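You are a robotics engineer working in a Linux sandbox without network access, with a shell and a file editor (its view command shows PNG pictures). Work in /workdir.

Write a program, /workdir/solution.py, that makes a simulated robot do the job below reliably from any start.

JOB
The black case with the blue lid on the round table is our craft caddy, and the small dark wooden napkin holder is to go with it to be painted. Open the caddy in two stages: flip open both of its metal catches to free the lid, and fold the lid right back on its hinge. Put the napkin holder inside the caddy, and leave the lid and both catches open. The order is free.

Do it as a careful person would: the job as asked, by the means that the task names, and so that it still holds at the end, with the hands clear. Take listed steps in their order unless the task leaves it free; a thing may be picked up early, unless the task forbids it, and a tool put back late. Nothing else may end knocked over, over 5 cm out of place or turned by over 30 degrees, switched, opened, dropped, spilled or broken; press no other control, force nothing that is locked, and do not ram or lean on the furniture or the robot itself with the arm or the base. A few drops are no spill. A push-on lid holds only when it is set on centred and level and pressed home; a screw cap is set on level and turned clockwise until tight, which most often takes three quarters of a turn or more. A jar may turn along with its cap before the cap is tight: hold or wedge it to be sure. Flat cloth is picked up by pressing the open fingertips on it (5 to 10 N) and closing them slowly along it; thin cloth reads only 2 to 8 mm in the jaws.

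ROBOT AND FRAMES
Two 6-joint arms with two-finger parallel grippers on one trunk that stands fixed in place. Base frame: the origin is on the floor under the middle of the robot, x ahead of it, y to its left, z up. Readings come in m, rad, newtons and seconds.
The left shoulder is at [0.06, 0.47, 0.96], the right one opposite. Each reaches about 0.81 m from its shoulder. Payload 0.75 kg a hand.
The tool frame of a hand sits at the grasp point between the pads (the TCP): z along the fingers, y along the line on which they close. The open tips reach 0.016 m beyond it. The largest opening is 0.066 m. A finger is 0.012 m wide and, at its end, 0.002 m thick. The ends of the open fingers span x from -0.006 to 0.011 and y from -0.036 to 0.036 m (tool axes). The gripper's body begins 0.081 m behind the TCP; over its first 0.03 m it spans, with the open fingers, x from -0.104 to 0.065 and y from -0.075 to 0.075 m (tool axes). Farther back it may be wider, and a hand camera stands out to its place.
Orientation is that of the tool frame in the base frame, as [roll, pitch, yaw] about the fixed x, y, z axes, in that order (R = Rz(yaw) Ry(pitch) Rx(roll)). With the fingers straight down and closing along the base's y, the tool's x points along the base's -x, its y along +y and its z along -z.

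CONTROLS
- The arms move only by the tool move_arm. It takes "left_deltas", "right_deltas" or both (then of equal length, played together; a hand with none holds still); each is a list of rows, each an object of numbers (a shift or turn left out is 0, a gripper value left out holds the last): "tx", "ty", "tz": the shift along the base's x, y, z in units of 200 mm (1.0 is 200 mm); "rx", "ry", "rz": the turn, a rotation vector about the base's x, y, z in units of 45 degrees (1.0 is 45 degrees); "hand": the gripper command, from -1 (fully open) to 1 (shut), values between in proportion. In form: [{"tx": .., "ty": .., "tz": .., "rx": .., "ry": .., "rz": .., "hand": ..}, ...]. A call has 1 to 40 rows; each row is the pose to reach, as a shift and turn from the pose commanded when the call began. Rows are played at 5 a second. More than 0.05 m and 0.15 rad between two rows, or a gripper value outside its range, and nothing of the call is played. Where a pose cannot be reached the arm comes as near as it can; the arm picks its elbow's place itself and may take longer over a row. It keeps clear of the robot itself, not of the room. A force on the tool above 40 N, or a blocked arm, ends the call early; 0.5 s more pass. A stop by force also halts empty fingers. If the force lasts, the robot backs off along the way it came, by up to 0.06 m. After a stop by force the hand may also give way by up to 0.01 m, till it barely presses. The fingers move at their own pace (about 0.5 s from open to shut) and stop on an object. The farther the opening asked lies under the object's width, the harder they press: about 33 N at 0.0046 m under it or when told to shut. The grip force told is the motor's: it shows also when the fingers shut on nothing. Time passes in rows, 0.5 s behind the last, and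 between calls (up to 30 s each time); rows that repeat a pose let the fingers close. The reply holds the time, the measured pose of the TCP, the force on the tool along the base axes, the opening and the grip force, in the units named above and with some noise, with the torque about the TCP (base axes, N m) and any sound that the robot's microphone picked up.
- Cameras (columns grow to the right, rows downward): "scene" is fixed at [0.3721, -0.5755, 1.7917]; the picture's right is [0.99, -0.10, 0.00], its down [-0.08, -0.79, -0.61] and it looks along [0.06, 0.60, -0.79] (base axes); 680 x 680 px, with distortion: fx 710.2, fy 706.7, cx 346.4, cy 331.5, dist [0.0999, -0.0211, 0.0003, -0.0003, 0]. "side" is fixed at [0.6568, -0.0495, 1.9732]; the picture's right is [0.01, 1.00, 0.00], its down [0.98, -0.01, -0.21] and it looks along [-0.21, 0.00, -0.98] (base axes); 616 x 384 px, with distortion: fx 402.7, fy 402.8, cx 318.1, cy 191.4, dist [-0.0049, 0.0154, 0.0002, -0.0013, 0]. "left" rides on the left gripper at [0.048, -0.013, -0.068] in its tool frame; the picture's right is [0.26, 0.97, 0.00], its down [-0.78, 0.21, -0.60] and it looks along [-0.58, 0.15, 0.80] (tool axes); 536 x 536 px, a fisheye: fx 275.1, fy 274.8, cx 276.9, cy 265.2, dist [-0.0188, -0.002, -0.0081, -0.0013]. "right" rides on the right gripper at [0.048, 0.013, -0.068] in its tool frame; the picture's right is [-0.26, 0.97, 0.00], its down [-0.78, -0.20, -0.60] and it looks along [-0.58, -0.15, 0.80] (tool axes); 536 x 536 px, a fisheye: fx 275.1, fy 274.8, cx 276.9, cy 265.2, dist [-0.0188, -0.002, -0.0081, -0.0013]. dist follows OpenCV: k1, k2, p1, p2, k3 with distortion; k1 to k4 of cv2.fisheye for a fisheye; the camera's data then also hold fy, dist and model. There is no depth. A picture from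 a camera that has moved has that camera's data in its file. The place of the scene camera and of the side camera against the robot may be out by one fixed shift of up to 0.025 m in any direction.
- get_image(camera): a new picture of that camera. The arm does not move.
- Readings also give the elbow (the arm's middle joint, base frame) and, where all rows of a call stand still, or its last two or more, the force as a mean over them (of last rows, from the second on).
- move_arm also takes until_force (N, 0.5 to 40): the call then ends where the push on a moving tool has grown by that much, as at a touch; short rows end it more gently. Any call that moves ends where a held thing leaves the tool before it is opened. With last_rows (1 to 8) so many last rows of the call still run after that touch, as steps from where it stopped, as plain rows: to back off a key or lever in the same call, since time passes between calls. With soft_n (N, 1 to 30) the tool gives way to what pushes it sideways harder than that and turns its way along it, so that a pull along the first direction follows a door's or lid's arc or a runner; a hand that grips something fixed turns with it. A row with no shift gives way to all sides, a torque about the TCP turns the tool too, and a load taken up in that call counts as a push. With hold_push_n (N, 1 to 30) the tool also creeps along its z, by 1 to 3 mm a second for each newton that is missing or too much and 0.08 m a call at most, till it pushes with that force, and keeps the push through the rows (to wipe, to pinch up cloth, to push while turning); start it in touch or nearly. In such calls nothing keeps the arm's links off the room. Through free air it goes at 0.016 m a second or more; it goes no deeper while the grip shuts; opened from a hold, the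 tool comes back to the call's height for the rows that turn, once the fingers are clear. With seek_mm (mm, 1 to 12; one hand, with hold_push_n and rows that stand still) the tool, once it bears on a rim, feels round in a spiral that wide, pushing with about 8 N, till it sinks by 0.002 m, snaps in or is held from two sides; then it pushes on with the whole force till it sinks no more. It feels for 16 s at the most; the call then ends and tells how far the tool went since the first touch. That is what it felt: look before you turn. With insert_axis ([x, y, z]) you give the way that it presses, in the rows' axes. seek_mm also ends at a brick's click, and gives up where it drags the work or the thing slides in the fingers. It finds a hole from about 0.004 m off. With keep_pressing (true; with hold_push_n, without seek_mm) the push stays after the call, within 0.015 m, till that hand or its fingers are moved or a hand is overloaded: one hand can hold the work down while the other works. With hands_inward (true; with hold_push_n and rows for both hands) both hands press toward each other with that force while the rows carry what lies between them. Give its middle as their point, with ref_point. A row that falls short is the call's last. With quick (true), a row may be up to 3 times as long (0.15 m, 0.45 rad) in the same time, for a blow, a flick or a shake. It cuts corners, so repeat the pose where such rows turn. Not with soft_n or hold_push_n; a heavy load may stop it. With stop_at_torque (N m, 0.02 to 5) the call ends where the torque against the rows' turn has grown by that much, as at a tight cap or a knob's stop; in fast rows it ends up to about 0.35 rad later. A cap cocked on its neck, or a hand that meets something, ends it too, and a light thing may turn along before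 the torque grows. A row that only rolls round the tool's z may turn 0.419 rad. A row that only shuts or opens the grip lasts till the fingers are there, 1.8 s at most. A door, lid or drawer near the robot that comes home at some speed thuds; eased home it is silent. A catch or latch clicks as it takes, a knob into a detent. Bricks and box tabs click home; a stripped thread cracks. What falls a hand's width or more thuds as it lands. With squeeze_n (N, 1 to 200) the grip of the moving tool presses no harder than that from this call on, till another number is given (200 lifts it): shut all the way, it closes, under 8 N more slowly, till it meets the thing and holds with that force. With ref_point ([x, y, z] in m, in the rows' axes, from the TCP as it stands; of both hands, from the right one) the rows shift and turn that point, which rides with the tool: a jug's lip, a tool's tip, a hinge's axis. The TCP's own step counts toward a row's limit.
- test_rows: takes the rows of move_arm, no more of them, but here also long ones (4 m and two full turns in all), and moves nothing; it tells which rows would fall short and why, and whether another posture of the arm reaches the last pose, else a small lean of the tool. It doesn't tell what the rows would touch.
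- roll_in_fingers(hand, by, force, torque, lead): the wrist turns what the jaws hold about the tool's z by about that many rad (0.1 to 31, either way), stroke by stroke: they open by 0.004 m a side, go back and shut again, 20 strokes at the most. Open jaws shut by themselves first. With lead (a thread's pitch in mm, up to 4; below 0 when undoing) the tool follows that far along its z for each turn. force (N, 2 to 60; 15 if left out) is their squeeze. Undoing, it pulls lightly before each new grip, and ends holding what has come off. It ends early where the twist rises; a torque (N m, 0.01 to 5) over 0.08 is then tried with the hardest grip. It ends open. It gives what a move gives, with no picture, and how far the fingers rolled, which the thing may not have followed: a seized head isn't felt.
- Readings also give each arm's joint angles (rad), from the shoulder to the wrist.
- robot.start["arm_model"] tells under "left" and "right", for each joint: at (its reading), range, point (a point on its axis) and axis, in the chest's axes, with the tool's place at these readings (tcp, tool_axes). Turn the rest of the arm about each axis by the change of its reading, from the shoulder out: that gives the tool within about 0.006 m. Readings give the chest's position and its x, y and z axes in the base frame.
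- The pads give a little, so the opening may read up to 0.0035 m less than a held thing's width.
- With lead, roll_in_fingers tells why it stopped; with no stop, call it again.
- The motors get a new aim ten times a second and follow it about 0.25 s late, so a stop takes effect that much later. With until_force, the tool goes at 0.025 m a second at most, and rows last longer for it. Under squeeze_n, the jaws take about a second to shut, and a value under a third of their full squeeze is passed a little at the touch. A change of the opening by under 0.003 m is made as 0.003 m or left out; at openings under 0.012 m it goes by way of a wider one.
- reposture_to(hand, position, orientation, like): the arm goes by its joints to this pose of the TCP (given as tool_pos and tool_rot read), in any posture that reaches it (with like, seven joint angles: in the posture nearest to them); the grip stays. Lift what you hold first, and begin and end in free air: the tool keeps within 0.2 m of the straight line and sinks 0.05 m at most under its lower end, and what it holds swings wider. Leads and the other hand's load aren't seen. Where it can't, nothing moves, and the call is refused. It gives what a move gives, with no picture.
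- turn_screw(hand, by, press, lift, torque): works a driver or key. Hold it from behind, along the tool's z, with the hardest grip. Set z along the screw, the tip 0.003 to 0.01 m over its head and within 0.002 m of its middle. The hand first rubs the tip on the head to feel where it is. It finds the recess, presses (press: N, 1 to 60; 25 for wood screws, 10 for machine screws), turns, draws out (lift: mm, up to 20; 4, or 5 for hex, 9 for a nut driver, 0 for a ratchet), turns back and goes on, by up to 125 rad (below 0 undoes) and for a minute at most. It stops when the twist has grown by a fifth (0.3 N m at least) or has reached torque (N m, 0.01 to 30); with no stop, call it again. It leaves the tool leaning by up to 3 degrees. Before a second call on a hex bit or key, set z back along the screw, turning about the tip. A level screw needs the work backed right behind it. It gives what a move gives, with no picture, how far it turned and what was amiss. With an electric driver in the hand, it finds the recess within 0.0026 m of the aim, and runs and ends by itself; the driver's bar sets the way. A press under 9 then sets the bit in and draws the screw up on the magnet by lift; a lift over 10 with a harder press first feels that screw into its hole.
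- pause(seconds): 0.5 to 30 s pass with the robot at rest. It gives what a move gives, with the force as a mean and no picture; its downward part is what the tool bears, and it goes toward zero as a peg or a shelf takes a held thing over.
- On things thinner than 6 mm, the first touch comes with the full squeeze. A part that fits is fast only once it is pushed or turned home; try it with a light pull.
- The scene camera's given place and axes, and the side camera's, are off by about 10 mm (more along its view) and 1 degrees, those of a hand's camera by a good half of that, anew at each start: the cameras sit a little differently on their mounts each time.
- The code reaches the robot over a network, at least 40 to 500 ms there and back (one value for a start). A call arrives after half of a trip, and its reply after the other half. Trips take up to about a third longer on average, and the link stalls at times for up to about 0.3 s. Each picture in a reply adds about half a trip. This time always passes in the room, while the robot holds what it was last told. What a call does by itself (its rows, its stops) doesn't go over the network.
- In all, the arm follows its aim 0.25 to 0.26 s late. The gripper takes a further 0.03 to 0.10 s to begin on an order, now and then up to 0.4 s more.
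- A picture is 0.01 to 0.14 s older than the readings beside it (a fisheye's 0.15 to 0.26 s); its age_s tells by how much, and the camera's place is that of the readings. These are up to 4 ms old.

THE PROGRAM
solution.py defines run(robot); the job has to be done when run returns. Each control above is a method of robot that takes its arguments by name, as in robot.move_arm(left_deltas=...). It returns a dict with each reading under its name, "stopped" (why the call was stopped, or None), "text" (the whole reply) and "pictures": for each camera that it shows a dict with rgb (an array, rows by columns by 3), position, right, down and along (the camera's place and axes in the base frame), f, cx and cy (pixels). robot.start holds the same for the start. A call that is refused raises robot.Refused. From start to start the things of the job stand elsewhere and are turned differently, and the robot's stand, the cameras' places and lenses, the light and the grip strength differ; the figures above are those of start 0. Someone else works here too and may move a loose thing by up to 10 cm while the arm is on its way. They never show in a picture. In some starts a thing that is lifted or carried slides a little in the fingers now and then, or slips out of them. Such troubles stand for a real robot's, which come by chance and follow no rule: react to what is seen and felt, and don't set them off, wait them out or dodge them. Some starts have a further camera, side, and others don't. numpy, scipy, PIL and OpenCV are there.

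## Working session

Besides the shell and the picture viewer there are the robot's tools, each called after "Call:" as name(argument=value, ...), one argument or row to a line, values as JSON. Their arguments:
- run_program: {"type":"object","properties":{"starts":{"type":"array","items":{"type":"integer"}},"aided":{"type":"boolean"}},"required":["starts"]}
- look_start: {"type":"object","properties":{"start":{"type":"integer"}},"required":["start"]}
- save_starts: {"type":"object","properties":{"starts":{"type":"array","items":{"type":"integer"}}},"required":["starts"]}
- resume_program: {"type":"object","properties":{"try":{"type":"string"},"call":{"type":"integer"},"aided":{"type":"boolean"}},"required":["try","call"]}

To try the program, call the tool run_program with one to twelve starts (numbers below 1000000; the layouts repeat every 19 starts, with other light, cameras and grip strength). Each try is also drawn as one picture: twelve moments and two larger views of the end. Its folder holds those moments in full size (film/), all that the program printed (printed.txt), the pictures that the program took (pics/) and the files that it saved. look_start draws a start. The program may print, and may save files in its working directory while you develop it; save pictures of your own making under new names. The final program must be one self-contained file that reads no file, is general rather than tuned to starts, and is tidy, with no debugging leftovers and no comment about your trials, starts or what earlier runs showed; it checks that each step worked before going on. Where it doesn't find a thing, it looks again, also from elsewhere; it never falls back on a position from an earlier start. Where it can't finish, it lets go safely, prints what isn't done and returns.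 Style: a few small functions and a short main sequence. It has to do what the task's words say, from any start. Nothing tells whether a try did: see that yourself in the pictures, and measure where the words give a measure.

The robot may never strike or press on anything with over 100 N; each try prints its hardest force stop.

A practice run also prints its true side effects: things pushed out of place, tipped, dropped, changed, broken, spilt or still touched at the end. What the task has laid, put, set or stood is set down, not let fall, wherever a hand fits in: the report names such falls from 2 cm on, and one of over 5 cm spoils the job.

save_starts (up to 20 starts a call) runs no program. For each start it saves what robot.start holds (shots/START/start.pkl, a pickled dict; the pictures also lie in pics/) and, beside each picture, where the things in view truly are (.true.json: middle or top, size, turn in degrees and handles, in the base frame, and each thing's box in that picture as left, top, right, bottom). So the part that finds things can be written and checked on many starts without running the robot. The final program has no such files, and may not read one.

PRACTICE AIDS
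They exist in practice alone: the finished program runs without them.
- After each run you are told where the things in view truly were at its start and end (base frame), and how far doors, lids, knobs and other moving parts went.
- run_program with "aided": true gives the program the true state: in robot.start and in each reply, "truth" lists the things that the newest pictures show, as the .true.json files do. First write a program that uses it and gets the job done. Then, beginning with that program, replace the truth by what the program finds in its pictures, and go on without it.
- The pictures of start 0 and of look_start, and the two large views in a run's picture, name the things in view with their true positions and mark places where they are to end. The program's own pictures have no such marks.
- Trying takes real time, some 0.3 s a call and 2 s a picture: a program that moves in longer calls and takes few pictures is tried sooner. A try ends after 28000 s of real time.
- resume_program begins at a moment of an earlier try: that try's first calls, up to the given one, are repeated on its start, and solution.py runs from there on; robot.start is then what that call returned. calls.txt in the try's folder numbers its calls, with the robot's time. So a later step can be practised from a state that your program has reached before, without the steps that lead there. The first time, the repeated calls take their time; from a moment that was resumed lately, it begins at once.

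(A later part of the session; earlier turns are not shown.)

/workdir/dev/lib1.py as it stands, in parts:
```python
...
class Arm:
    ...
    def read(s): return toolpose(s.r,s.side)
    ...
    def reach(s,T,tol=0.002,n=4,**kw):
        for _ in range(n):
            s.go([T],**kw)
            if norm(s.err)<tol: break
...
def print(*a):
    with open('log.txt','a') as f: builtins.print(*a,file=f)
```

View /workdir/view/h.png

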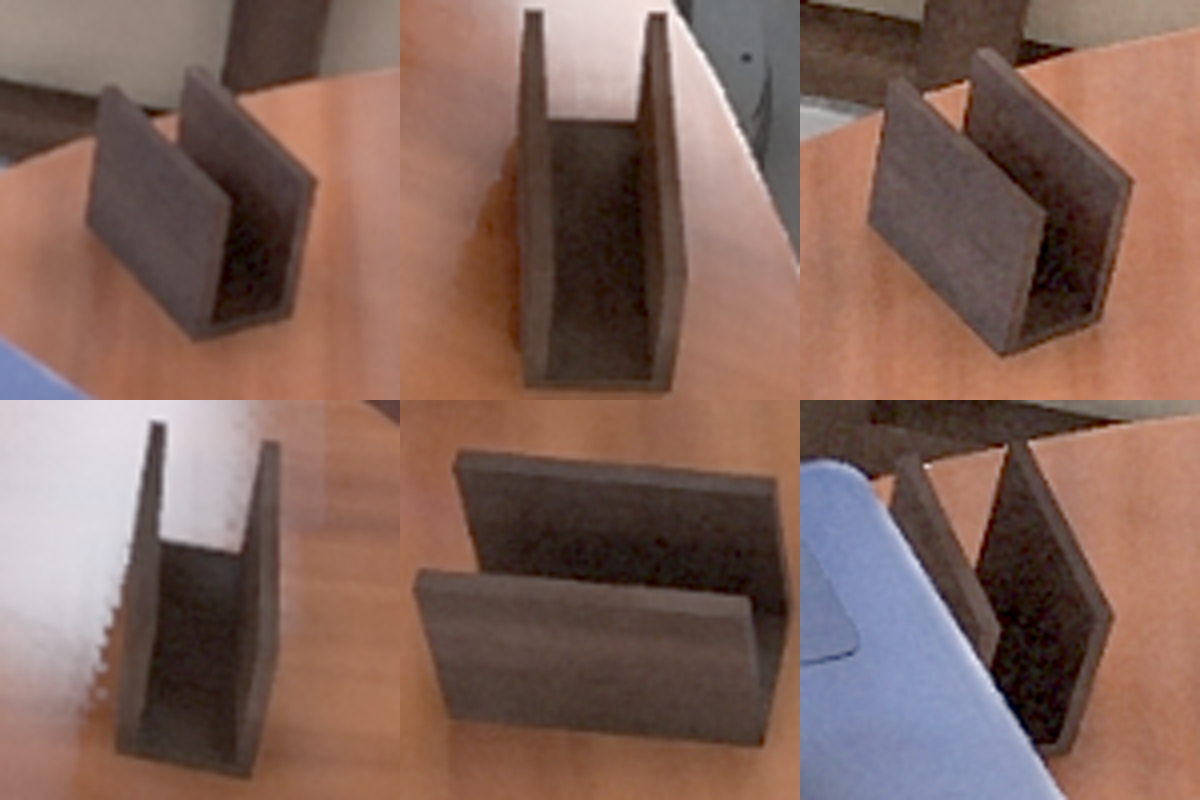

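View /workdir/view/g.png

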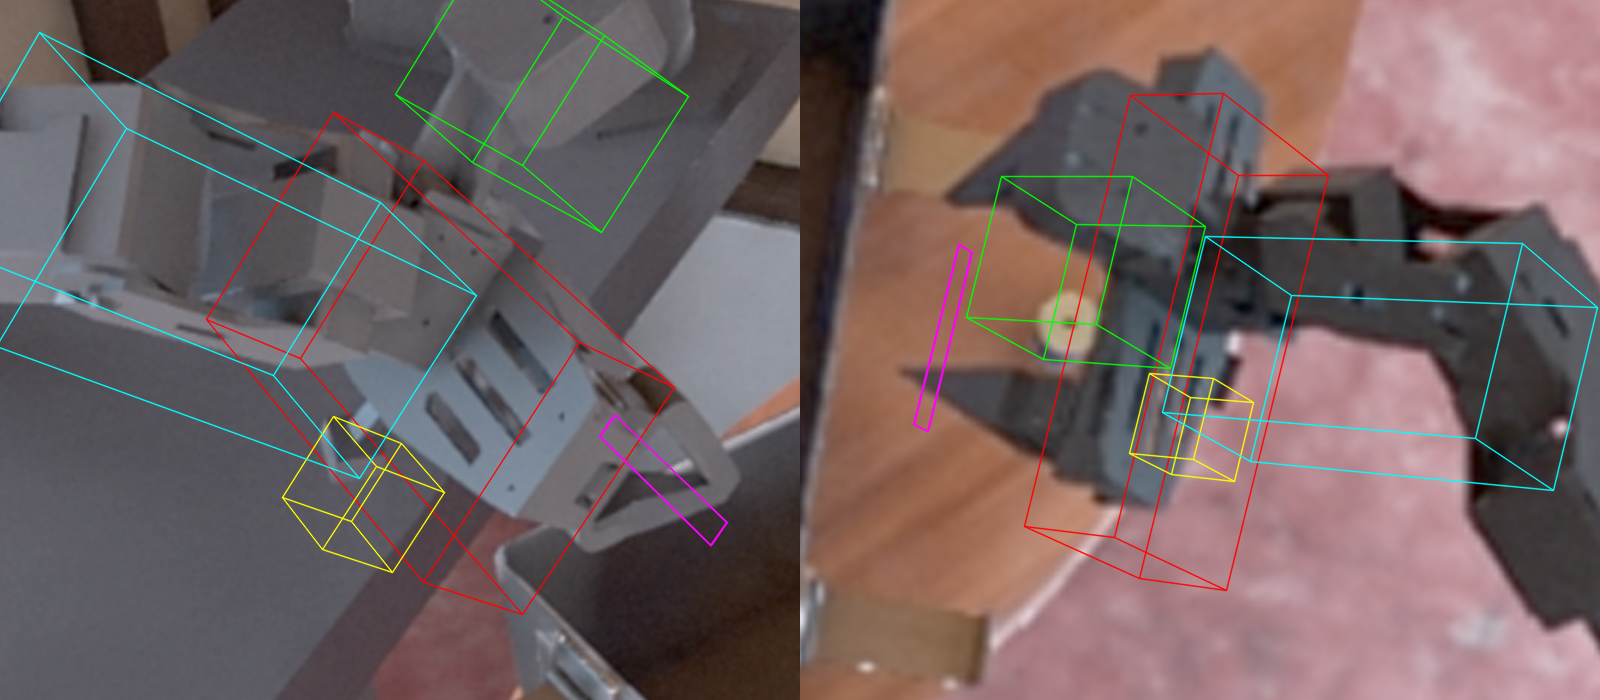

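```bash
mkdir -p /workdir/src; cd /workdir/src; python3 - <<'E'
import pickle,numpy as np
for s in (0,7,13):
    st=pickle.load(open(f'/workdir/shots/{s}/start.pkl','rb'))
    print(st['chest position'],st['arm_model']['left']['point'][1])
print(np.degrees(st['arm_model']['left']['range']).round(0).tolist()); print(st.keys())
E
cat > 1_geometry.py <<'E'
"""Open the craft caddy (both catches, then the lid) and stand the napkin holder in it.

Poses are 4x4 matrices, lengths metres, angles degrees. The caddy's frame has its origin on the
table under its middle, u along its length, v from the catches to the hinge and z up.
"""
import copy
from itertools import product

import cv2
import numpy as np
from numpy.linalg import inv, norm
from scipy.ndimage import gaussian_filter, map_coordinates
from scipy.spatial import ConvexHull
from scipy.spatial.transform import Rotation

U, V, UP = np.eye(3)
TABLE = 0.83


class GiveUp(Exception):
    """A step cannot be finished."""


# ---------------------------------------------------------------- geometry

def shift(p):
    """Translation(s) by p."""
    p = np.asarray(p, float)
    T = np.tile(np.eye(4), p.shape[:-1] + (1, 1))
    T[..., :3, 3] = p
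    return T


def spin(axis, degrees, point=(0, 0, 0)):
    """Rotation(s) about the unit axis through point."""
    a = np.radians(degrees)[..., None, None]
    K = np.zeros((4, 4))
    K[:3, :3] = np.cross(np.eye(3), axis)
    return shift(point) @ (np.eye(4) + np.sin(a) * K + (1 - np.cos(a)) * K @ K) @ shift(-np.asarray(point))


def pose(p, rotation):
    T = shift(p)
    T[..., :3, :3] = rotation.as_matrix()
    return T


def apply(T, points):
    return np.asarray(points) @ np.swapaxes(T[..., :3, :3], -1, -2) + (T[:3, 3] if T.ndim == 2 else T[..., None, :3, 3])


def rotvec(T):
    return Rotation.from_matrix(T[:3, :3]).as_rotvec()


def grid(*axes):
    return np.array(list(product(*axes)), float)


def level(T):
    """The upright pose on the table that is nearest to T."""
    return shift([T[0, 3], T[1, 3], TABLE]) @ spin(UP, np.degrees(np.arctan2(T[1, 0], T[0, 0])))


def between(A, B, step, turn):
    """Poses after A up to B, at most step and turn (rad) apart."""
    d, w = (B - A)[:3, 3], rotvec(B @ inv(A))
    n = int(np.ceil(max(1, norm(d) / step, norm(w) / turn)))
    t = np.arange(1, n + 1)[:, None] / n
    return list(pose(A[:3, 3] + t * d, Rotation.from_rotvec(t * w) * Rotation.from_matrix(A[:3, :3])))


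E
cat > 3_planning.py <<'E'
# ---------------------------------------------------------------- kinematics and clearance

SHOULDER = {"left": np.array([0.06, 0.47, 0.96]), "right": np.array([0.06, -0.47, 0.96])}
UPPER_ARM, FOREARM, WRIST = 0.3058, 0.3, 0.2
DOWN = spin(V, 180.0)


def joints(side, T):
    """Joint angles that put the tool at T, and the distance from shoulder to wrist."""
    w = T[..., :3, 3] - WRIST * T[..., :3, 2] - SHOULDER[side]
    stretch = norm(w, axis=-1)
    d = np.clip(stretch, 0.05, UPPER_ARM + FOREARM - 1e-4)
    waist = np.degrees(np.arctan2(w[..., 1], w[..., 0]))
    lift = np.degrees(np.arccos(w[..., 2] / stretch) - np.arccos((UPPER_ARM**2 + d**2 - FOREARM**2) / (2 * UPPER_ARM * d)))
    elbow = np.degrees(np.arccos((d**2 - UPPER_ARM**2 - FOREARM**2) / (2 * UPPER_ARM * FOREARM)))
    M = spin(V, -lift - elbow) @ spin(UP, -waist) @ T
    wrist = np.degrees([np.arctan2(M[..., 1, 2], M[..., 0, 2]), np.arccos(np.clip(M[..., 2, 2], -1, 1)),
                        np.arctan2(M[..., 2, 1], -M[..., 2, 0])])
    return np.stack([waist, lift, elbow, *wrist], -1), stretch


def links(side, q):
    """Poses of elbow and tool at the joint angles q."""
    q = np.moveaxis(q, -1, 0)
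    elbow = shift(SHOULDER[side]) @ spin(UP, q[0]) @ spin(V, q[1]) @ shift(UPPER_ARM * UP) @ spin(V, q[2])
    return elbow, elbow @ shift(FOREARM * UP) @ spin(UP, q[3]) @ spin(V, q[4]) @ spin(UP, q[5]) @ shift(WRIST * UP)


def ridges(width, depths):
    """Points on the outer edges of the fingers, so far behind their ends."""
    return np.array([(x, s * (width / 2 + 0.002 + 0.4 * d), 0.0155 - d) for d in depths for s in (-1, 1)
                     for x in (-0.0006 - 0.33 * d, 0.0093 + 0.22 * d)])


def hand_points(width, free_depth):
    """Points that outline the hand, leaving out the fingers' last free_depth."""
    half = max(0.06, width / 2 + 0.042)
    return np.vstack([ridges(width, np.linspace(free_depth, 0.07, 4)),
                      grid(np.linspace(-0.04, 0.035, 4), np.linspace(-half, half, 6), [-0.111, -0.072]),
                      grid([-0.104, -0.075], [-0.023, 0.023], [-0.13, -0.105, -0.081]),
                      grid([0.065], [-0.03, 0, 0.03], [-0.085, -0.06])])


def distance(points, blocks):
    """Distance from points (..., n, 3) to the nearest of the blocks, each a pose and two corners."""
    nearest = np.inf
    for T, low, high in blocks:
        p = apply(inv(T), points)
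        out = np.maximum(low - p, p - high)
        nearest = np.minimum(nearest, norm(np.maximum(out, 0), axis=-1) + np.minimum(out.max(-1), 0))
    return nearest


def excess(x, easy, limit):
    """A cost that grows from 0 at easy to 1 at limit, and steeply beyond."""
    e = np.maximum((x - easy) / (limit - easy), 0)
    return e**2 + np.where(e > 1, IMPOSSIBLE, 0)


IMPOSSIBLE = 100


def strain(side, paths):
    """How near each path (..., poses, 4, 4) comes to the limits of the arm."""
    q, stretch = joints(side, paths)
    jump = np.abs(np.diff(q, axis=-2, prepend=q[..., :1, :])).max(-1)
    terms = [2 * excess(stretch, 0.53, 0.597), excess(stretch, 0.26, 0.19), excess(q[..., 1], 68, 79),
             excess(q[..., 4], 35, 14), excess(q[..., 4], 105, 122), excess(jump, 50, 100),
             excess(np.abs(q[..., 3]), 120, 168), excess(np.abs(q[..., 5]), 120, 168)]
    return sum(t.max(-1) for t in terms)


def crowding(side, paths, blocks, width, margin=0.025, free_depth=0.025):
    """How near the arm comes to the blocks on each path; the fingertips may come closest."""
    elbow, _ = links(side, joints(side, paths)[0])
    hand = hand_points(width, free_depth)
    wanted = np.clip(0.2 * (0.0155 - hand[:, 2]), 0.005, margin) if free_depth else margin
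    arm = np.concatenate([apply(elbow, grid([0], [0], np.linspace(0, FOREARM, 7))),
                          apply(paths, grid([0], [0], [-0.17, -0.14]))], -2)
    room = np.minimum((distance(apply(paths, hand), blocks) / wanted).min((-1, -2)),
                      (distance(arm, blocks).min((-1, -2)) - 0.04) / margin)
    return 2 * excess(room, 1, 0.15)


def costs(side, paths, blocks, width, preference=0.0):
    """The cost of each path; clearance is only worked out for paths within reach."""
    cost = strain(side, paths) + preference
    good = cost < IMPOSSIBLE
    if good.any():
        cost[good] += crowding(side, paths[good], blocks, width)
    return cost


def best(paths, blocks, width, preference):
    """The cheapest (cost, side, path) with either arm."""
    found = {side: costs(side, paths, blocks, width, preference) for side in SHOULDER}
    side = min(found, key=lambda s: found[s].min())
    return found[side].min(), side, paths[found[side].argmin()]


# ---------------------------------------------------------------- the manoeuvres, in the caddy's frame

TIP = np.array([0.0045, 0, 0.0155])
CLOSED_TIP = ridges(0, np.linspace(0, 0.03, 31))


def release_path(u, skew, lean, roll):
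    """Above the catch, then shut fingertips on the lid right behind its hook, the outer one tilted up."""
    R = spin(UP, skew) @ spin(U, -11.0) @ spin(V, lean) @ DOWN @ spin(UP, roll)
    points = apply(R, CLOSED_TIP)
    low = points[:, 2].min()
    beside_hook = points[points[:, 2] < low + 0.005]
    x, y, _ = beside_hook[beside_hook[:, 1].argmin()]
    on_lid = shift([u - x - 0.01 * np.sin(np.radians(skew)), HOOK_EDGE + 0.002 - y, LID_TOP - low]) @ R
    return shift([[0, -0.04, 0.07], [0, 0, 0.01], [0, 0, 0]]) @ on_lid


def fold_path(u, lean, outward, roll):
    """Two strokes: over the hook to open it half way, then down the inside of its plate."""
    R = spin(U, outward) @ spin(V, lean) @ DOWN @ spin(UP, roll)
    corners = apply(R, CLOSED_TIP[:4])
    tip = corners.mean(0) * [1, 1, 0] + corners.min(0) * UP
    way = [(-0.12, 0.235), (-0.114, 0.2), (-0.114, 0.179), (-0.135, 0.174), (-0.155, 0.162), (-0.15, 0.195),
           (-0.122, 0.19), (-0.125, 0.16), (-0.145, 0.143), (-0.16, 0.122), (-0.164, 0.098), (-0.15, 0.22)]
    return shift([(u, v, z) for v, z in way] - tip) @ R


LIP_ANGLES = np.array([0, 0, 0, 0, 8, 18, 30, 42, 54, 66, 78, 88.0])


def lip_path(yaw, yaw_end, pitch_end, roll):
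    """Shut fingertips under the lid's lip, pressed lightly into its corner while the lid swings up."""
    t = np.minimum(LIP_ANGLES / 70, 1)
    R = spin(UP, yaw + t * (yaw_end - yaw)) @ spin(U, 82 - t * (pitch_end - 8)) @ DOWN @ spin(UP, roll + 90)
    lid = lid_turn(LIP_ANGLES)
    points = apply(inv(lid) @ R, CLOSED_TIP) - inv(lid)[:, None, :3, 3]
    front = points[..., 1].max(1)
    top = np.where(points[..., 1] > front[:, None] - 0.006, points[..., 2], -1).max(1)
    inward = np.interp(LIP_ANGLES, [0, 42, 54, 78], [0.002, 0.008, 0.014, 0.035])
    where = np.column_stack([-points[:, :4, 0].mean(1), -0.104 + inward - front, 0.127 - top])
    where[:3] += [(0, -0.05, 0.04), (0, -0.022, -0.012), (0, 0, -0.012)]
    R[:, :3, 3] = apply(lid, where[:, None])[:, 0]
    return R


HANDLE_ANGLES = np.array([0, 0, 0, 10, 25, 40, 55, 70, 85, 105, 105.0])


def handle_path(lean, lean_end, lead, roll):
    """Fingers across the carrying handle; the hand turns less than the lid, the bar rocks in the jaws."""
    t = np.minimum(HANDLE_ANGLES / 85, 1)
    rock = spin(U, -lead + t * (lead + 18) + (HANDLE_ANGLES > 85) * 12) @ spin(V, lean + t * (lean_end - lean))
    back = np.array([0.07, 0.03, 0, 0, 0, 0, 0, 0, 0, 0.01, 0.05])[:, None]
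    return (lid_turn(HANDLE_ANGLES) @ shift(0.1913 * UP) @ rock @ DOWN @ spin(UP, roll)
            @ shift((0.007 - back) * UP - TIP))


def obstacles(caddy, catches, lid, holder=None):
    """Blocks that the arms keep clear of; lid is one angle, or one for each pose of a path."""
    room = np.eye(4)
    blocks = [(room, (-9, -9, -9), (9, 9, TABLE)), (room, (-9, -9, -9), (0.21, 9, 0.9)), (room, (0.2, 0.62, -9), (9, 9, 9)),
              (caddy, (-0.23, -0.45, 0), (0.23, -0.1, 0.035))]
    blocks += [(caddy, (a, c, 0), (b, d, 0.123)) for a, b, c, d in
               [(-0.2, 0.2, -0.104, -0.097), (-0.2, 0.2, 0.097, 0.106), (-0.2, -0.193, -0.1, 0.1), (0.193, 0.2, -0.1, 0.1)]]
    top = caddy @ lid_turn(lid)
    blocks += [(top, (-0.2, -0.102, 0.124), (0.2, 0.104, LID_TOP)), (top, (-0.08, -0.01, LID_TOP), (0.08, 0.01, 0.195))]
    blocks += [(caddy @ catch_turn(u, a), (-0.016, -0.13, 0.1), (0.016, HOOK_EDGE, 0.184)) for u, a in catches.items()]
    return blocks + ([] if holder is None else [(holder, (-0.05, -0.025, 0), (0.05, 0.025, 0.075))])


def plan_release(caddy, catches, u, holder):
    options = grid(range(-40, 41, 10), range(-48, 49, 4), (0, 180))
    paths = caddy @ np.array([release_path(u, *o) for o in options])
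    others = {k: a for k, a in catches.items() if k != u}
    return best(paths, obstacles(caddy, others, 0.0, holder), 0.02, (options[:, 0] / 25)**2 + (options[:, 1] / 40)**2)


def plan_fold(caddy, catches, u, holder):
    options = grid(range(-54, 55, 6), (0, 8, 16, 24), (0, 90, 180, 270))
    paths = caddy @ np.array([fold_path(u, *o) for o in options])
    others = {k: a for k, a in catches.items() if k != u}
    return best(paths, obstacles(caddy, others, 0.0, holder), 0, (options[:, 0] / 50)**2 + (options[:, 1] / 30)**2 + options[:, 2] % 180 / 180)


def plan_lip(caddy, catches, holder):
    options = grid(range(-60, 61, 10), range(-60, 61, 15), (15, 30), (0, 90, 180, 270))
    options = options[np.abs(options[:, 0] - options[:, 1]) <= 35]
    paths = caddy @ np.array([lip_path(*o) for o in options])
    blocks = obstacles(caddy, catches, np.where(LIP_ANGLES > 50, 105, LIP_ANGLES), holder)
    return best(paths, blocks, 0, (options[:, 0] / 50)**2 + (options[:, 1] / 80)**2 + ((options[:, 0] - options[:, 1]) / 60)**2)


def plan_handle(caddy, catches, holder):
    options = grid(range(-48, 49, 8), range(-48, 49, 8), (0, 8, 16), (0, 180))
    paths = caddy @ np.array([handle_path(*o) for o in options])
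    return best(paths, obstacles(caddy, catches, HANDLE_ANGLES, holder), 0.03,
                (options[:, 0] / 60)**2 + ((options[:, 0] - options[:, 1]) / 60)**2 + (options[:, 2] / 25)**2)


E
cat > 2_models.py <<'E'
HINGE, PIVOT = np.array([0, 0.106, 0.124]), np.array([0, -0.112, 0.104])
LID_TOP, HOOK_EDGE = 0.179, -0.0846
CATCHES = (-0.112, 0.112)


def lid_turn(angle):
    return spin(U, -np.asarray(angle, float), HINGE)


def catch_turn(u, angle):
    return shift(u * U) @ spin(U, float(angle), PIVOT)


E
cat > /workdir/dev/lay.py <<'E'
import numpy as np
LAY={0:((.515,-.152,-15),(.511,.102,-57)),1:((.527,-.061,-9),(.563,.248,-100)),2:((.496,-.01,-159),(.516,.269,-104)),3:((.637,-.144,-12),(.549,.182,-88)),4:((.528,-.177,-30),(.506,.264,-47)),5:((.519,.055,-176),(.48,.302,37)),6:((.649,-.195,-41),(.544,.286,60)),7:((.619,-.299,-170),(.569,.132,-155)),8:((.641,-.141,-115),(.617,.196,-10)),9:((.505,-.287,166),(.528,.26,-69)),10:((.558,-.055,2),(.529,.391,-44)),11:((.522,-.105,-136),(.541,.234,-49)),12:((.5,-.016,-101),(.484,.289,15)),13:((.539,.019,-56),(.569,.329,118)),14:((.492,.087,7),(.573,.325,-168)),15:((.638,-.226,-87),(.423,.143,110)),16:((.494,-.163,-178),(.548,.33,4)),17:((.589,.017,-172),(.491,.253,178)),18:((.612,-.103,-138),(.475,.3,103))}
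def load(*names):
    import glob
    g={}; exec(''.join(open(f).read() for f in sorted(glob.glob('/workdir/src/[0-9]*.py'))),g); return g
E
cat > /workdir/dev/p1.py <<'E'
from lay import *; globals().update(load()); import time
P=lambda t:shift([t[0],t[1],TABLE])@spin(UP,float(t[2]))
def show(r,c):
    cost,side,path=r; q,d=joints(side,path); z=(inv(c)@path[2])[:3,2]
    return f"{cost:6.1f}{side[0]} d{d.max():.3f} z({z[0]:+.2f},{z[1]:+.2f})"
for s,(b,h) in LAY.items():
    c,h=P(b),P(h); t=time.time(); shut={u:0 for u in CATCHES}; op={u:95 for u in CATCHES}
    print(f'{s:2}','REL',*[show(plan_release(c,shut,u,h),c) for u in CATCHES],'FOLD',*[f'{r[0]:5.1f}{r[1][0]}' for r in [plan_fold(c,op,u,h) for u in CATCHES]],'LIP',show(plan_lip(c,op,h),c),'HND',show(plan_handle(c,op,h),c),f'{time.time()-t:.1f}s')
E
cd /workdir/dev; python3 p1.py
```

```text
[0.0001, 0.0, 0.96] [0.06, 0.47, 0.0]
[-0.0, 0.0001, 0.9598] [0.06, 0.47, 0.0]
[0.0001, 0.0001, 0.9599] [0.06, 0.47, 0.0]
[[-175.0, 175.0], [-104.0, 70.0], [0.0, 0.0], [2.0, 178.0], [-175.0, 175.0], [-105.0, 126.0], [-175.0, 175.0]]
dict_keys(['stopped', 'text', 'time', 'left_tool_pos', 'left_tool_rot', 'left_ft_force', 'left_ft_torque', 'left_width', 'left_grip_force', 'left_joint angles', 'left_elbow', 'right_tool_pos', 'right_tool_rot', 'right_ft_force', 'right_ft_torque', 'right_width', 'right_grip_force', 'right_joint angles', 'right_elbow', 'chest position', 'chest axes', 'pictures', 'arm_model'])
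 0 REL    0.0r d0.532 z(+0.07,-0.19)    1.2r d0.544 z(+0.66,-0.03) FOLD   0.1r   0.6r LIP    0.1r d0.535 z(+0.17,+0.98) HND  208.9l d0.661 z(+0.74,-0.18) 1.3s
 1 REL    0.4r d0.543 z(+0.41,-0.17)    2.9r d0.570 z(+0.70,+0.11) FOLD   0.1r   1.4r LIP    0.6r d0.562 z(+0.17,+0.98) HND  203.5l d0.603 z(+0.74,-0.18) 1.1s
 2 REL    3.3l d0.562 z(-0.67,+0.23)    1.4r d0.553 z(-0.69,-0.14) FOLD   1.1l   0.3l LIP    4.4l d0.588 z(+0.34,+0.93) HND    0.8r d0.554 z(-0.64,-0.11) 1.1s
 3 REL    0.7r d0.543 z(+0.49,-0.08)    6.0r d0.593 z(+0.65,+0.38) FOLD   0.3r   3.3r LIP    1.7r d0.581 z(+0.17,+0.98) HND  218.3l d0.725 z(+0.74,-0.18) 0.9s
 4 REL    0.1r d0.533 z(+0.21,-0.19)    1.1r d0.544 z(+0.61,-0.05) FOLD   0.1r   0.4r LIP    0.1r d0.518 z(+0.17,+0.98) HND  210.4l d0.674 z(+0.74,-0.18) 1.5s
 5 REL    3.0l d0.574 z(-0.70,+0.11)    0.4l d0.543 z(-0.34,-0.18) FOLD   1.7l   0.1l LIP  103.0l d0.579 z(-0.50,+0.86) HND  203.5r d0.601 z(-0.74,-0.18) 1.0s
 6 REL    1.7r d0.555 z(+0.61,+0.06)    3.5r d0.564 z(+0.67,+0.23) FOLD   0.3r   1.2r LIP    2.6r d0.585 z(+0.17,+0.98) HND  327.1l d0.768 z(+0.74,+0.00) 1.0s
 7 REL  205.7r d0.628 z(-0.74,-0.13)    0.3r d0.539 z(-0.34,-0.18) FOLD 203.9r   0.6r LIP  203.3r d0.598 z(-0.64,+0.76) HND    0.4r d0.545 z(-0.53,+0.00) 0.9s
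 8 REL  205.7r d0.620 z(-0.74,+0.13)    0.7r d0.541 z(-0.53,-0.16) FOLD   4.6r   0.4r LIP    1.7r d0.586 z(-0.17,+0.98) HND  345.8r d0.845 z(-0.41,-0.00) 0.8s
 9 REL    2.8r d0.581 z(-0.66,-0.26)    0.2r d0.542 z(-0.21,-0.19) FOLD 103.9r   1.4r LIP  104.2r d0.582 z(-0.86,+0.50) HND    0.1r d0.538 z(-0.28,+0.00) 1.0s
10 REL    0.5r d0.540 z(+0.47,-0.17)    5.9r d0.589 z(+0.65,+0.38) FOLD   0.2r   3.1r LIP    1.0r d0.567 z(+0.17,+0.98) HND  206.0l d0.632 z(+0.74,-0.18) 0.9s
11 REL  204.4r d0.610 z(-0.75,+0.00)    0.2r d0.536 z(-0.28,-0.18) FOLD 103.4r   0.3r LIP    3.7r d0.595 z(-0.34,+0.93) HND  103.0r d0.588 z(-0.64,+0.00) 1.0s
12 REL    0.9l d0.545 z(+0.55,-0.07)    0.4r d0.535 z(-0.41,-0.17) FOLD   0.3l   0.2r LIP    0.6r d0.554 z(-0.17,+0.98) HND  334.3r d0.801 z(-0.41,-0.00) 1.3s
13 REL    0.6l d0.542 z(+0.47,-0.17)    4.5r d0.590 z(-0.71,+0.26) FOLD   0.5l   0.9r LIP  202.7l d0.597 z(+0.50,+0.86) HND  313.6l d0.696 z(+0.41,-0.00) 1.0s
14 REL    1.3r d0.542 z(+0.66,-0.03)  207.1r d0.627 z(+0.71,+0.26) FOLD   0.5r 105.6r LIP  204.1r d0.620 z(+0.17,+0.98) HND    0.6l d0.552 z(+0.53,-0.12) 0.9s
15 REL    2.7r d0.580 z(-0.65,+0.08)    1.7r d0.552 z(-0.61,+0.06) FOLD   0.8r   0.2r LIP    1.6r d0.581 z(+0.17,+0.98) HND  428.7l d1.063 z(+0.41,+0.00) 1.1s
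16 REL  106.3r d0.596 z(-0.58,-0.48)    0.5r d0.547 z(-0.41,-0.17) FOLD 205.3r   1.5l LIP  211.5l d0.686 z(+0.00,+0.99) HND    0.3r d0.527 z(-0.41,-0.13) 1.0s
17 REL  206.1l d0.615 z(-0.71,+0.26)    1.3l d0.545 z(-0.66,-0.03) FOLD   4.9l   0.5l LIP  203.8l d0.614 z(-0.17,+0.98) HND  203.8r d0.608 z(-0.74,-0.18) 0.7s
18 REL  210.5r d0.671 z(-0.75,+0.00)    0.7r d0.536 z(-0.53,-0.16) FOLD 207.6r   0.6r LIP  203.0r d0.600 z(-0.64,+0.76) HND  210.5r d0.673 z(-0.41,+0.00) 0.7s
```

```bash
cd /workdir; ls -la src dev; cat src/1_geometry.py src/2_models.py src/3_planning.py
```

```text
dev:
total 120
drwxr-xr-x 2 agent agent  4096 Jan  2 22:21 .
drwxr-xr-x 9 agent agent  4096 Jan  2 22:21 ..
-rw-r--r-- 1 agent agent   520 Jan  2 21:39 an4.py
-rw-r--r-- 1 agent agent  2772 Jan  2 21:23 ba.py
-rw-r--r-- 1 agent agent  4096 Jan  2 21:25 ba2.py
-rw-r--r-- 1 agent agent  1041 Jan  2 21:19 e1.py
-rw-r--r-- 1 agent agent  1964 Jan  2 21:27 e2.py
-rw-r--r-- 1 agent agent  1741 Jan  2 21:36 e3.py
-rw-r--r-- 1 agent agent   982 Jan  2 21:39 e4.py
-rw-r--r-- 1 agent agent  1116 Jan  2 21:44 e5.py
-rw-r--r-- 1 agent agent   983 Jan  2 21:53 e6.py
-rw-r--r-- 1 agent agent   961 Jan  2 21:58 e7.py
-rw-r--r-- 1 agent agent   939 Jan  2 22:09 e8.py
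-rw-r--r-- 1 agent agent  1474 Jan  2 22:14 e9.py
-rw-r--r-- 1 agent agent  1915 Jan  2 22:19 g1.py
-rw-r--r-- 1 agent agent   867 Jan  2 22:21 lay.py
-rwxr-xr-x 1 agent agent   120 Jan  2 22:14 lg.sh
-rw-r--r-- 1 agent agent  2873 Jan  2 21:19 lib0.py
-rw-r--r-- 1 agent agent 13447 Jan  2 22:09 lib1.py
-rw-r--r-- 1 agent agent   472 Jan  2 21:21 mont.py
-rw-r--r-- 1 agent agent   644 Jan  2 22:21 p1.py
-rw-r--r-- 1 agent agent   704 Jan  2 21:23 q.pkl
-rw-r--r-- 1 agent agent   590 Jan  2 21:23 t1.py
-rw-r--r-- 1 agent agent  1254 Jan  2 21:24 t2.py
-rw-r--r-- 1 agent agent  5734 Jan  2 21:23 trk0.py
-rw-r--r-- 1 agent agent  2050 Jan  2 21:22 vis0.py

src:
total 28
drwxr-xr-x 2 agent agent  4096 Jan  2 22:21 .
drwxr-xr-x 9 agent agent  4096 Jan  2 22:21 ..
-rw-r--r-- 1 agent agent  2093 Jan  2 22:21 1_geometry.py
-rw-r--r-- 1 agent agent   296 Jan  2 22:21 2_models.py
-rw-r--r-- 1 agent agent 10044 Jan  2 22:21 3_planning.py
"""Open the craft caddy (both catches, then the lid) and stand the napkin holder in it.

Poses are 4x4 matrices, lengths metres, angles degrees. The caddy's frame has its origin on the
table under its middle, u along its length, v from the catches to the hinge and z up.
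"""
import copy
from itertools import product

import cv2
import numpy as np
from numpy.linalg import inv, norm
from scipy.ndimage import gaussian_filter, map_coordinates
from scipy.spatial import ConvexHull
from scipy.spatial.transform import Rotation

U, V, UP = np.eye(3)
TABLE = 0.83


class GiveUp(Exception):
    """A step cannot be finished."""


# ---------------------------------------------------------------- geometry

def shift(p):
    """Translation(s) by p."""
    p = np.asarray(p, float)
    T = np.tile(np.eye(4), p.shape[:-1] + (1, 1))
    T[..., :3, 3] = p
    return T


def spin(axis, degrees, point=(0, 0, 0)):
    """Rotation(s) about the unit axis through point."""
    a = np.radians(degrees)[..., None, None]
    K = np.zeros((4, 4))
    K[:3, :3] = np.cross(np.eye(3), axis)
    return shift(point) @ (np.eye(4) + np.sin(a) * K + (1 - np.cos(a)) * K @ K) @ shift(-np.asarray(point))


def pose(p, rotation):
    T = shift(p)
    T[..., :3, :3] = rotation.as_matrix()
    return T


def apply(T, points):
    return np.asarray(points) @ np.swapaxes(T[..., :3, :3], -1, -2) + (T[:3, 3] if T.ndim == 2 else T[..., None, :3, 3])


def rotvec(T):
    return Rotation.from_matrix(T[:3, :3]).as_rotvec()


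def grid(*axes):
    return np.array(list(product(*axes)), float)


def level(T):
    """The upright pose on the table that is nearest to T."""
    return shift([T[0, 3], T[1, 3], TABLE]) @ spin(UP, np.degrees(np.arctan2(T[1, 0], T[0, 0])))


def between(A, B, step, turn):
    """Poses after A up to B, at most step and turn (rad) apart."""
    d, w = (B - A)[:3, 3], rotvec(B @ inv(A))
    n = int(np.ceil(max(1, norm(d) / step, norm(w) / turn)))
    t = np.arange(1, n + 1)[:, None] / n
    return list(pose(A[:3, 3] + t * d, Rotation.from_rotvec(t * w) * Rotation.from_matrix(A[:3, :3])))


HINGE, PIVOT = np.array([0, 0.106, 0.124]), np.array([0, -0.112, 0.104])
LID_TOP, HOOK_EDGE = 0.179, -0.0846
CATCHES = (-0.112, 0.112)


def lid_turn(angle):
    return spin(U, -np.asarray(angle, float), HINGE)


def catch_turn(u, angle):
    return shift(u * U) @ spin(U, float(angle), PIVOT)


# ---------------------------------------------------------------- kinematics and clearance

SHOULDER = {"left": np.array([0.06, 0.47, 0.96]), "right": np.array([0.06, -0.47, 0.96])}
UPPER_ARM, FOREARM, WRIST = 0.3058, 0.3, 0.2
DOWN = spin(V, 180.0)


def joints(side, T):
    """Joint angles that put the tool at T, and the distance from shoulder to wrist."""
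    w = T[..., :3, 3] - WRIST * T[..., :3, 2] - SHOULDER[side]
    stretch = norm(w, axis=-1)
    d = np.clip(stretch, 0.05, UPPER_ARM + FOREARM - 1e-4)
    waist = np.degrees(np.arctan2(w[..., 1], w[..., 0]))
    lift = np.degrees(np.arccos(w[..., 2] / stretch) - np.arccos((UPPER_ARM**2 + d**2 - FOREARM**2) / (2 * UPPER_ARM * d)))
    elbow = np.degrees(np.arccos((d**2 - UPPER_ARM**2 - FOREARM**2) / (2 * UPPER_ARM * FOREARM)))
    M = spin(V, -lift - elbow) @ spin(UP, -waist) @ T
    wrist = np.degrees([np.arctan2(M[..., 1, 2], M[..., 0, 2]), np.arccos(np.clip(M[..., 2, 2], -1, 1)),
                        np.arctan2(M[..., 2, 1], -M[..., 2, 0])])
    return np.stack([waist, lift, elbow, *wrist], -1), stretch


def links(side, q):
    """Poses of elbow and tool at the joint angles q."""
    q = np.moveaxis(q, -1, 0)
    elbow = shift(SHOULDER[side]) @ spin(UP, q[0]) @ spin(V, q[1]) @ shift(UPPER_ARM * UP) @ spin(V, q[2])
    return elbow, elbow @ shift(FOREARM * UP) @ spin(UP, q[3]) @ spin(V, q[4]) @ spin(UP, q[5]) @ shift(WRIST * UP)


def ridges(width, depths):
    """Points on the outer edges of the fingers, so far behind their ends."""
    return np.array([(x, s * (width / 2 + 0.002 + 0.4 * d), 0.0155 - d) for d in depths for s in (-1, 1)
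                     for x in (-0.0006 - 0.33 * d, 0.0093 + 0.22 * d)])


def hand_points(width, free_depth):
    """Points that outline the hand, leaving out the fingers' last free_depth."""
    half = max(0.06, width / 2 + 0.042)
    return np.vstack([ridges(width, np.linspace(free_depth, 0.07, 4)),
                      grid(np.linspace(-0.04, 0.035, 4), np.linspace(-half, half, 6), [-0.111, -0.072]),
                      grid([-0.104, -0.075], [-0.023, 0.023], [-0.13, -0.105, -0.081]),
                      grid([0.065], [-0.03, 0, 0.03], [-0.085, -0.06])])


def distance(points, blocks):
    """Distance from points (..., n, 3) to the nearest of the blocks, each a pose and two corners."""
    nearest = np.inf
    for T, low, high in blocks:
        p = apply(inv(T), points)
        out = np.maximum(low - p, p - high)
        nearest = np.minimum(nearest, norm(np.maximum(out, 0), axis=-1) + np.minimum(out.max(-1), 0))
    return nearest


def excess(x, easy, limit):
    """A cost that grows from 0 at easy to 1 at limit, and steeply beyond."""
    e = np.maximum((x - easy) / (limit - easy), 0)
    return e**2 + np.where(e > 1, IMPOSSIBLE, 0)


IMPOSSIBLE = 100


def strain(side, paths):
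    """How near each path (..., poses, 4, 4) comes to the limits of the arm."""
    q, stretch = joints(side, paths)
    jump = np.abs(np.diff(q, axis=-2, prepend=q[..., :1, :])).max(-1)
    terms = [2 * excess(stretch, 0.53, 0.597), excess(stretch, 0.26, 0.19), excess(q[..., 1], 68, 79),
             excess(q[..., 4], 35, 14), excess(q[..., 4], 105, 122), excess(jump, 50, 100),
             excess(np.abs(q[..., 3]), 120, 168), excess(np.abs(q[..., 5]), 120, 168)]
    return sum(t.max(-1) for t in terms)


def crowding(side, paths, blocks, width, margin=0.025, free_depth=0.025):
    """How near the arm comes to the blocks on each path; the fingertips may come closest."""
    elbow, _ = links(side, joints(side, paths)[0])
    hand = hand_points(width, free_depth)
    wanted = np.clip(0.2 * (0.0155 - hand[:, 2]), 0.005, margin) if free_depth else margin
    arm = np.concatenate([apply(elbow, grid([0], [0], np.linspace(0, FOREARM, 7))),
                          apply(paths, grid([0], [0], [-0.17, -0.14]))], -2)
    room = np.minimum((distance(apply(paths, hand), blocks) / wanted).min((-1, -2)),
                      (distance(arm, blocks).min((-1, -2)) - 0.04) / margin)
    return 2 * excess(room, 1, 0.15)


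def costs(side, paths, blocks, width, preference=0.0):
    """The cost of each path; clearance is only worked out for paths within reach."""
    cost = strain(side, paths) + preference
    good = cost < IMPOSSIBLE
    if good.any():
        cost[good] += crowding(side, paths[good], blocks, width)
    return cost


def best(paths, blocks, width, preference):
    """The cheapest (cost, side, path) with either arm."""
    found = {side: costs(side, paths, blocks, width, preference) for side in SHOULDER}
    side = min(found, key=lambda s: found[s].min())
    return found[side].min(), side, paths[found[side].argmin()]


# ---------------------------------------------------------------- the manoeuvres, in the caddy's frame

TIP = np.array([0.0045, 0, 0.0155])
CLOSED_TIP = ridges(0, np.linspace(0, 0.03, 31))


def release_path(u, skew, lean, roll):
    """Above the catch, then shut fingertips on the lid right behind its hook, the outer one tilted up."""
    R = spin(UP, skew) @ spin(U, -11.0) @ spin(V, lean) @ DOWN @ spin(UP, roll)
    points = apply(R, CLOSED_TIP)
    low = points[:, 2].min()
    beside_hook = points[points[:, 2] < low + 0.005]
    x, y, _ = beside_hook[beside_hook[:, 1].argmin()]
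    on_lid = shift([u - x - 0.01 * np.sin(np.radians(skew)), HOOK_EDGE + 0.002 - y, LID_TOP - low]) @ R
    return shift([[0, -0.04, 0.07], [0, 0, 0.01], [0, 0, 0]]) @ on_lid


def fold_path(u, lean, outward, roll):
    """Two strokes: over the hook to open it half way, then down the inside of its plate."""
    R = spin(U, outward) @ spin(V, lean) @ DOWN @ spin(UP, roll)
    corners = apply(R, CLOSED_TIP[:4])
    tip = corners.mean(0) * [1, 1, 0] + corners.min(0) * UP
    way = [(-0.12, 0.235), (-0.114, 0.2), (-0.114, 0.179), (-0.135, 0.174), (-0.155, 0.162), (-0.15, 0.195),
           (-0.122, 0.19), (-0.125, 0.16), (-0.145, 0.143), (-0.16, 0.122), (-0.164, 0.098), (-0.15, 0.22)]
    return shift([(u, v, z) for v, z in way] - tip) @ R


LIP_ANGLES = np.array([0, 0, 0, 0, 8, 18, 30, 42, 54, 66, 78, 88.0])


def lip_path(yaw, yaw_end, pitch_end, roll):
    """Shut fingertips under the lid's lip, pressed lightly into its corner while the lid swings up."""
    t = np.minimum(LIP_ANGLES / 70, 1)
    R = spin(UP, yaw + t * (yaw_end - yaw)) @ spin(U, 82 - t * (pitch_end - 8)) @ DOWN @ spin(UP, roll + 90)
    lid = lid_turn(LIP_ANGLES)
    points = apply(inv(lid) @ R, CLOSED_TIP) - inv(lid)[:, None, :3, 3]
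    front = points[..., 1].max(1)
    top = np.where(points[..., 1] > front[:, None] - 0.006, points[..., 2], -1).max(1)
    inward = np.interp(LIP_ANGLES, [0, 42, 54, 78], [0.002, 0.008, 0.014, 0.035])
    where = np.column_stack([-points[:, :4, 0].mean(1), -0.104 + inward - front, 0.127 - top])
    where[:3] += [(0, -0.05, 0.04), (0, -0.022, -0.012), (0, 0, -0.012)]
    R[:, :3, 3] = apply(lid, where[:, None])[:, 0]
    return R


HANDLE_ANGLES = np.array([0, 0, 0, 10, 25, 40, 55, 70, 85, 105, 105.0])


def handle_path(lean, lean_end, lead, roll):
    """Fingers across the carrying handle; the hand turns less than the lid, the bar rocks in the jaws."""
    t = np.minimum(HANDLE_ANGLES / 85, 1)
    rock = spin(U, -lead + t * (lead + 18) + (HANDLE_ANGLES > 85) * 12) @ spin(V, lean + t * (lean_end - lean))
    back = np.array([0.07, 0.03, 0, 0, 0, 0, 0, 0, 0, 0.01, 0.05])[:, None]
    return (lid_turn(HANDLE_ANGLES) @ shift(0.1913 * UP) @ rock @ DOWN @ spin(UP, roll)
            @ shift((0.007 - back) * UP - TIP))


def obstacles(caddy, catches, lid, holder=None):
    """Blocks that the arms keep clear of; lid is one angle, or one for each pose of a path."""
    room = np.eye(4)
    blocks = [(room, (-9, -9, -9), (9, 9, TABLE)), (room, (-9, -9, -9), (0.21, 9, 0.9)), (room, (0.2, 0.62, -9), (9, 9, 9)),
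              (caddy, (-0.23, -0.45, 0), (0.23, -0.1, 0.035))]
    blocks += [(caddy, (a, c, 0), (b, d, 0.123)) for a, b, c, d in
               [(-0.2, 0.2, -0.104, -0.097), (-0.2, 0.2, 0.097, 0.106), (-0.2, -0.193, -0.1, 0.1), (0.193, 0.2, -0.1, 0.1)]]
    top = caddy @ lid_turn(lid)
    blocks += [(top, (-0.2, -0.102, 0.124), (0.2, 0.104, LID_TOP)), (top, (-0.08, -0.01, LID_TOP), (0.08, 0.01, 0.195))]
    blocks += [(caddy @ catch_turn(u, a), (-0.016, -0.13, 0.1), (0.016, HOOK_EDGE, 0.184)) for u, a in catches.items()]
    return blocks + ([] if holder is None else [(holder, (-0.05, -0.025, 0), (0.05, 0.025, 0.075))])


def plan_release(caddy, catches, u, holder):
    options = grid(range(-40, 41, 10), range(-48, 49, 4), (0, 180))
    paths = caddy @ np.array([release_path(u, *o) for o in options])
    others = {k: a for k, a in catches.items() if k != u}
    return best(paths, obstacles(caddy, others, 0.0, holder), 0.02, (options[:, 0] / 25)**2 + (options[:, 1] / 40)**2)


def plan_fold(caddy, catches, u, holder):
    options = grid(range(-54, 55, 6), (0, 8, 16, 24), (0, 90, 180, 270))
    paths = caddy @ np.array([fold_path(u, *o) for o in options])
    others = {k: a for k, a in catches.items() if k != u}
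    return best(paths, obstacles(caddy, others, 0.0, holder), 0, (options[:, 0] / 50)**2 + (options[:, 1] / 30)**2 + options[:, 2] % 180 / 180)


def plan_lip(caddy, catches, holder):
    options = grid(range(-60, 61, 10), range(-60, 61, 15), (15, 30), (0, 90, 180, 270))
    options = options[np.abs(options[:, 0] - options[:, 1]) <= 35]
    paths = caddy @ np.array([lip_path(*o) for o in options])
    blocks = obstacles(caddy, catches, np.where(LIP_ANGLES > 50, 105, LIP_ANGLES), holder)
    return best(paths, blocks, 0, (options[:, 0] / 50)**2 + (options[:, 1] / 80)**2 + ((options[:, 0] - options[:, 1]) / 60)**2)


def plan_handle(caddy, catches, holder):
    options = grid(range(-48, 49, 8), range(-48, 49, 8), (0, 8, 16), (0, 180))
    paths = caddy @ np.array([handle_path(*o) for o in options])
    return best(paths, obstacles(caddy, catches, HANDLE_ANGLES, holder), 0.03,
                (options[:, 0] / 60)**2 + ((options[:, 0] - options[:, 1]) / 60)**2 + (options[:, 2] / 25)**2)
```

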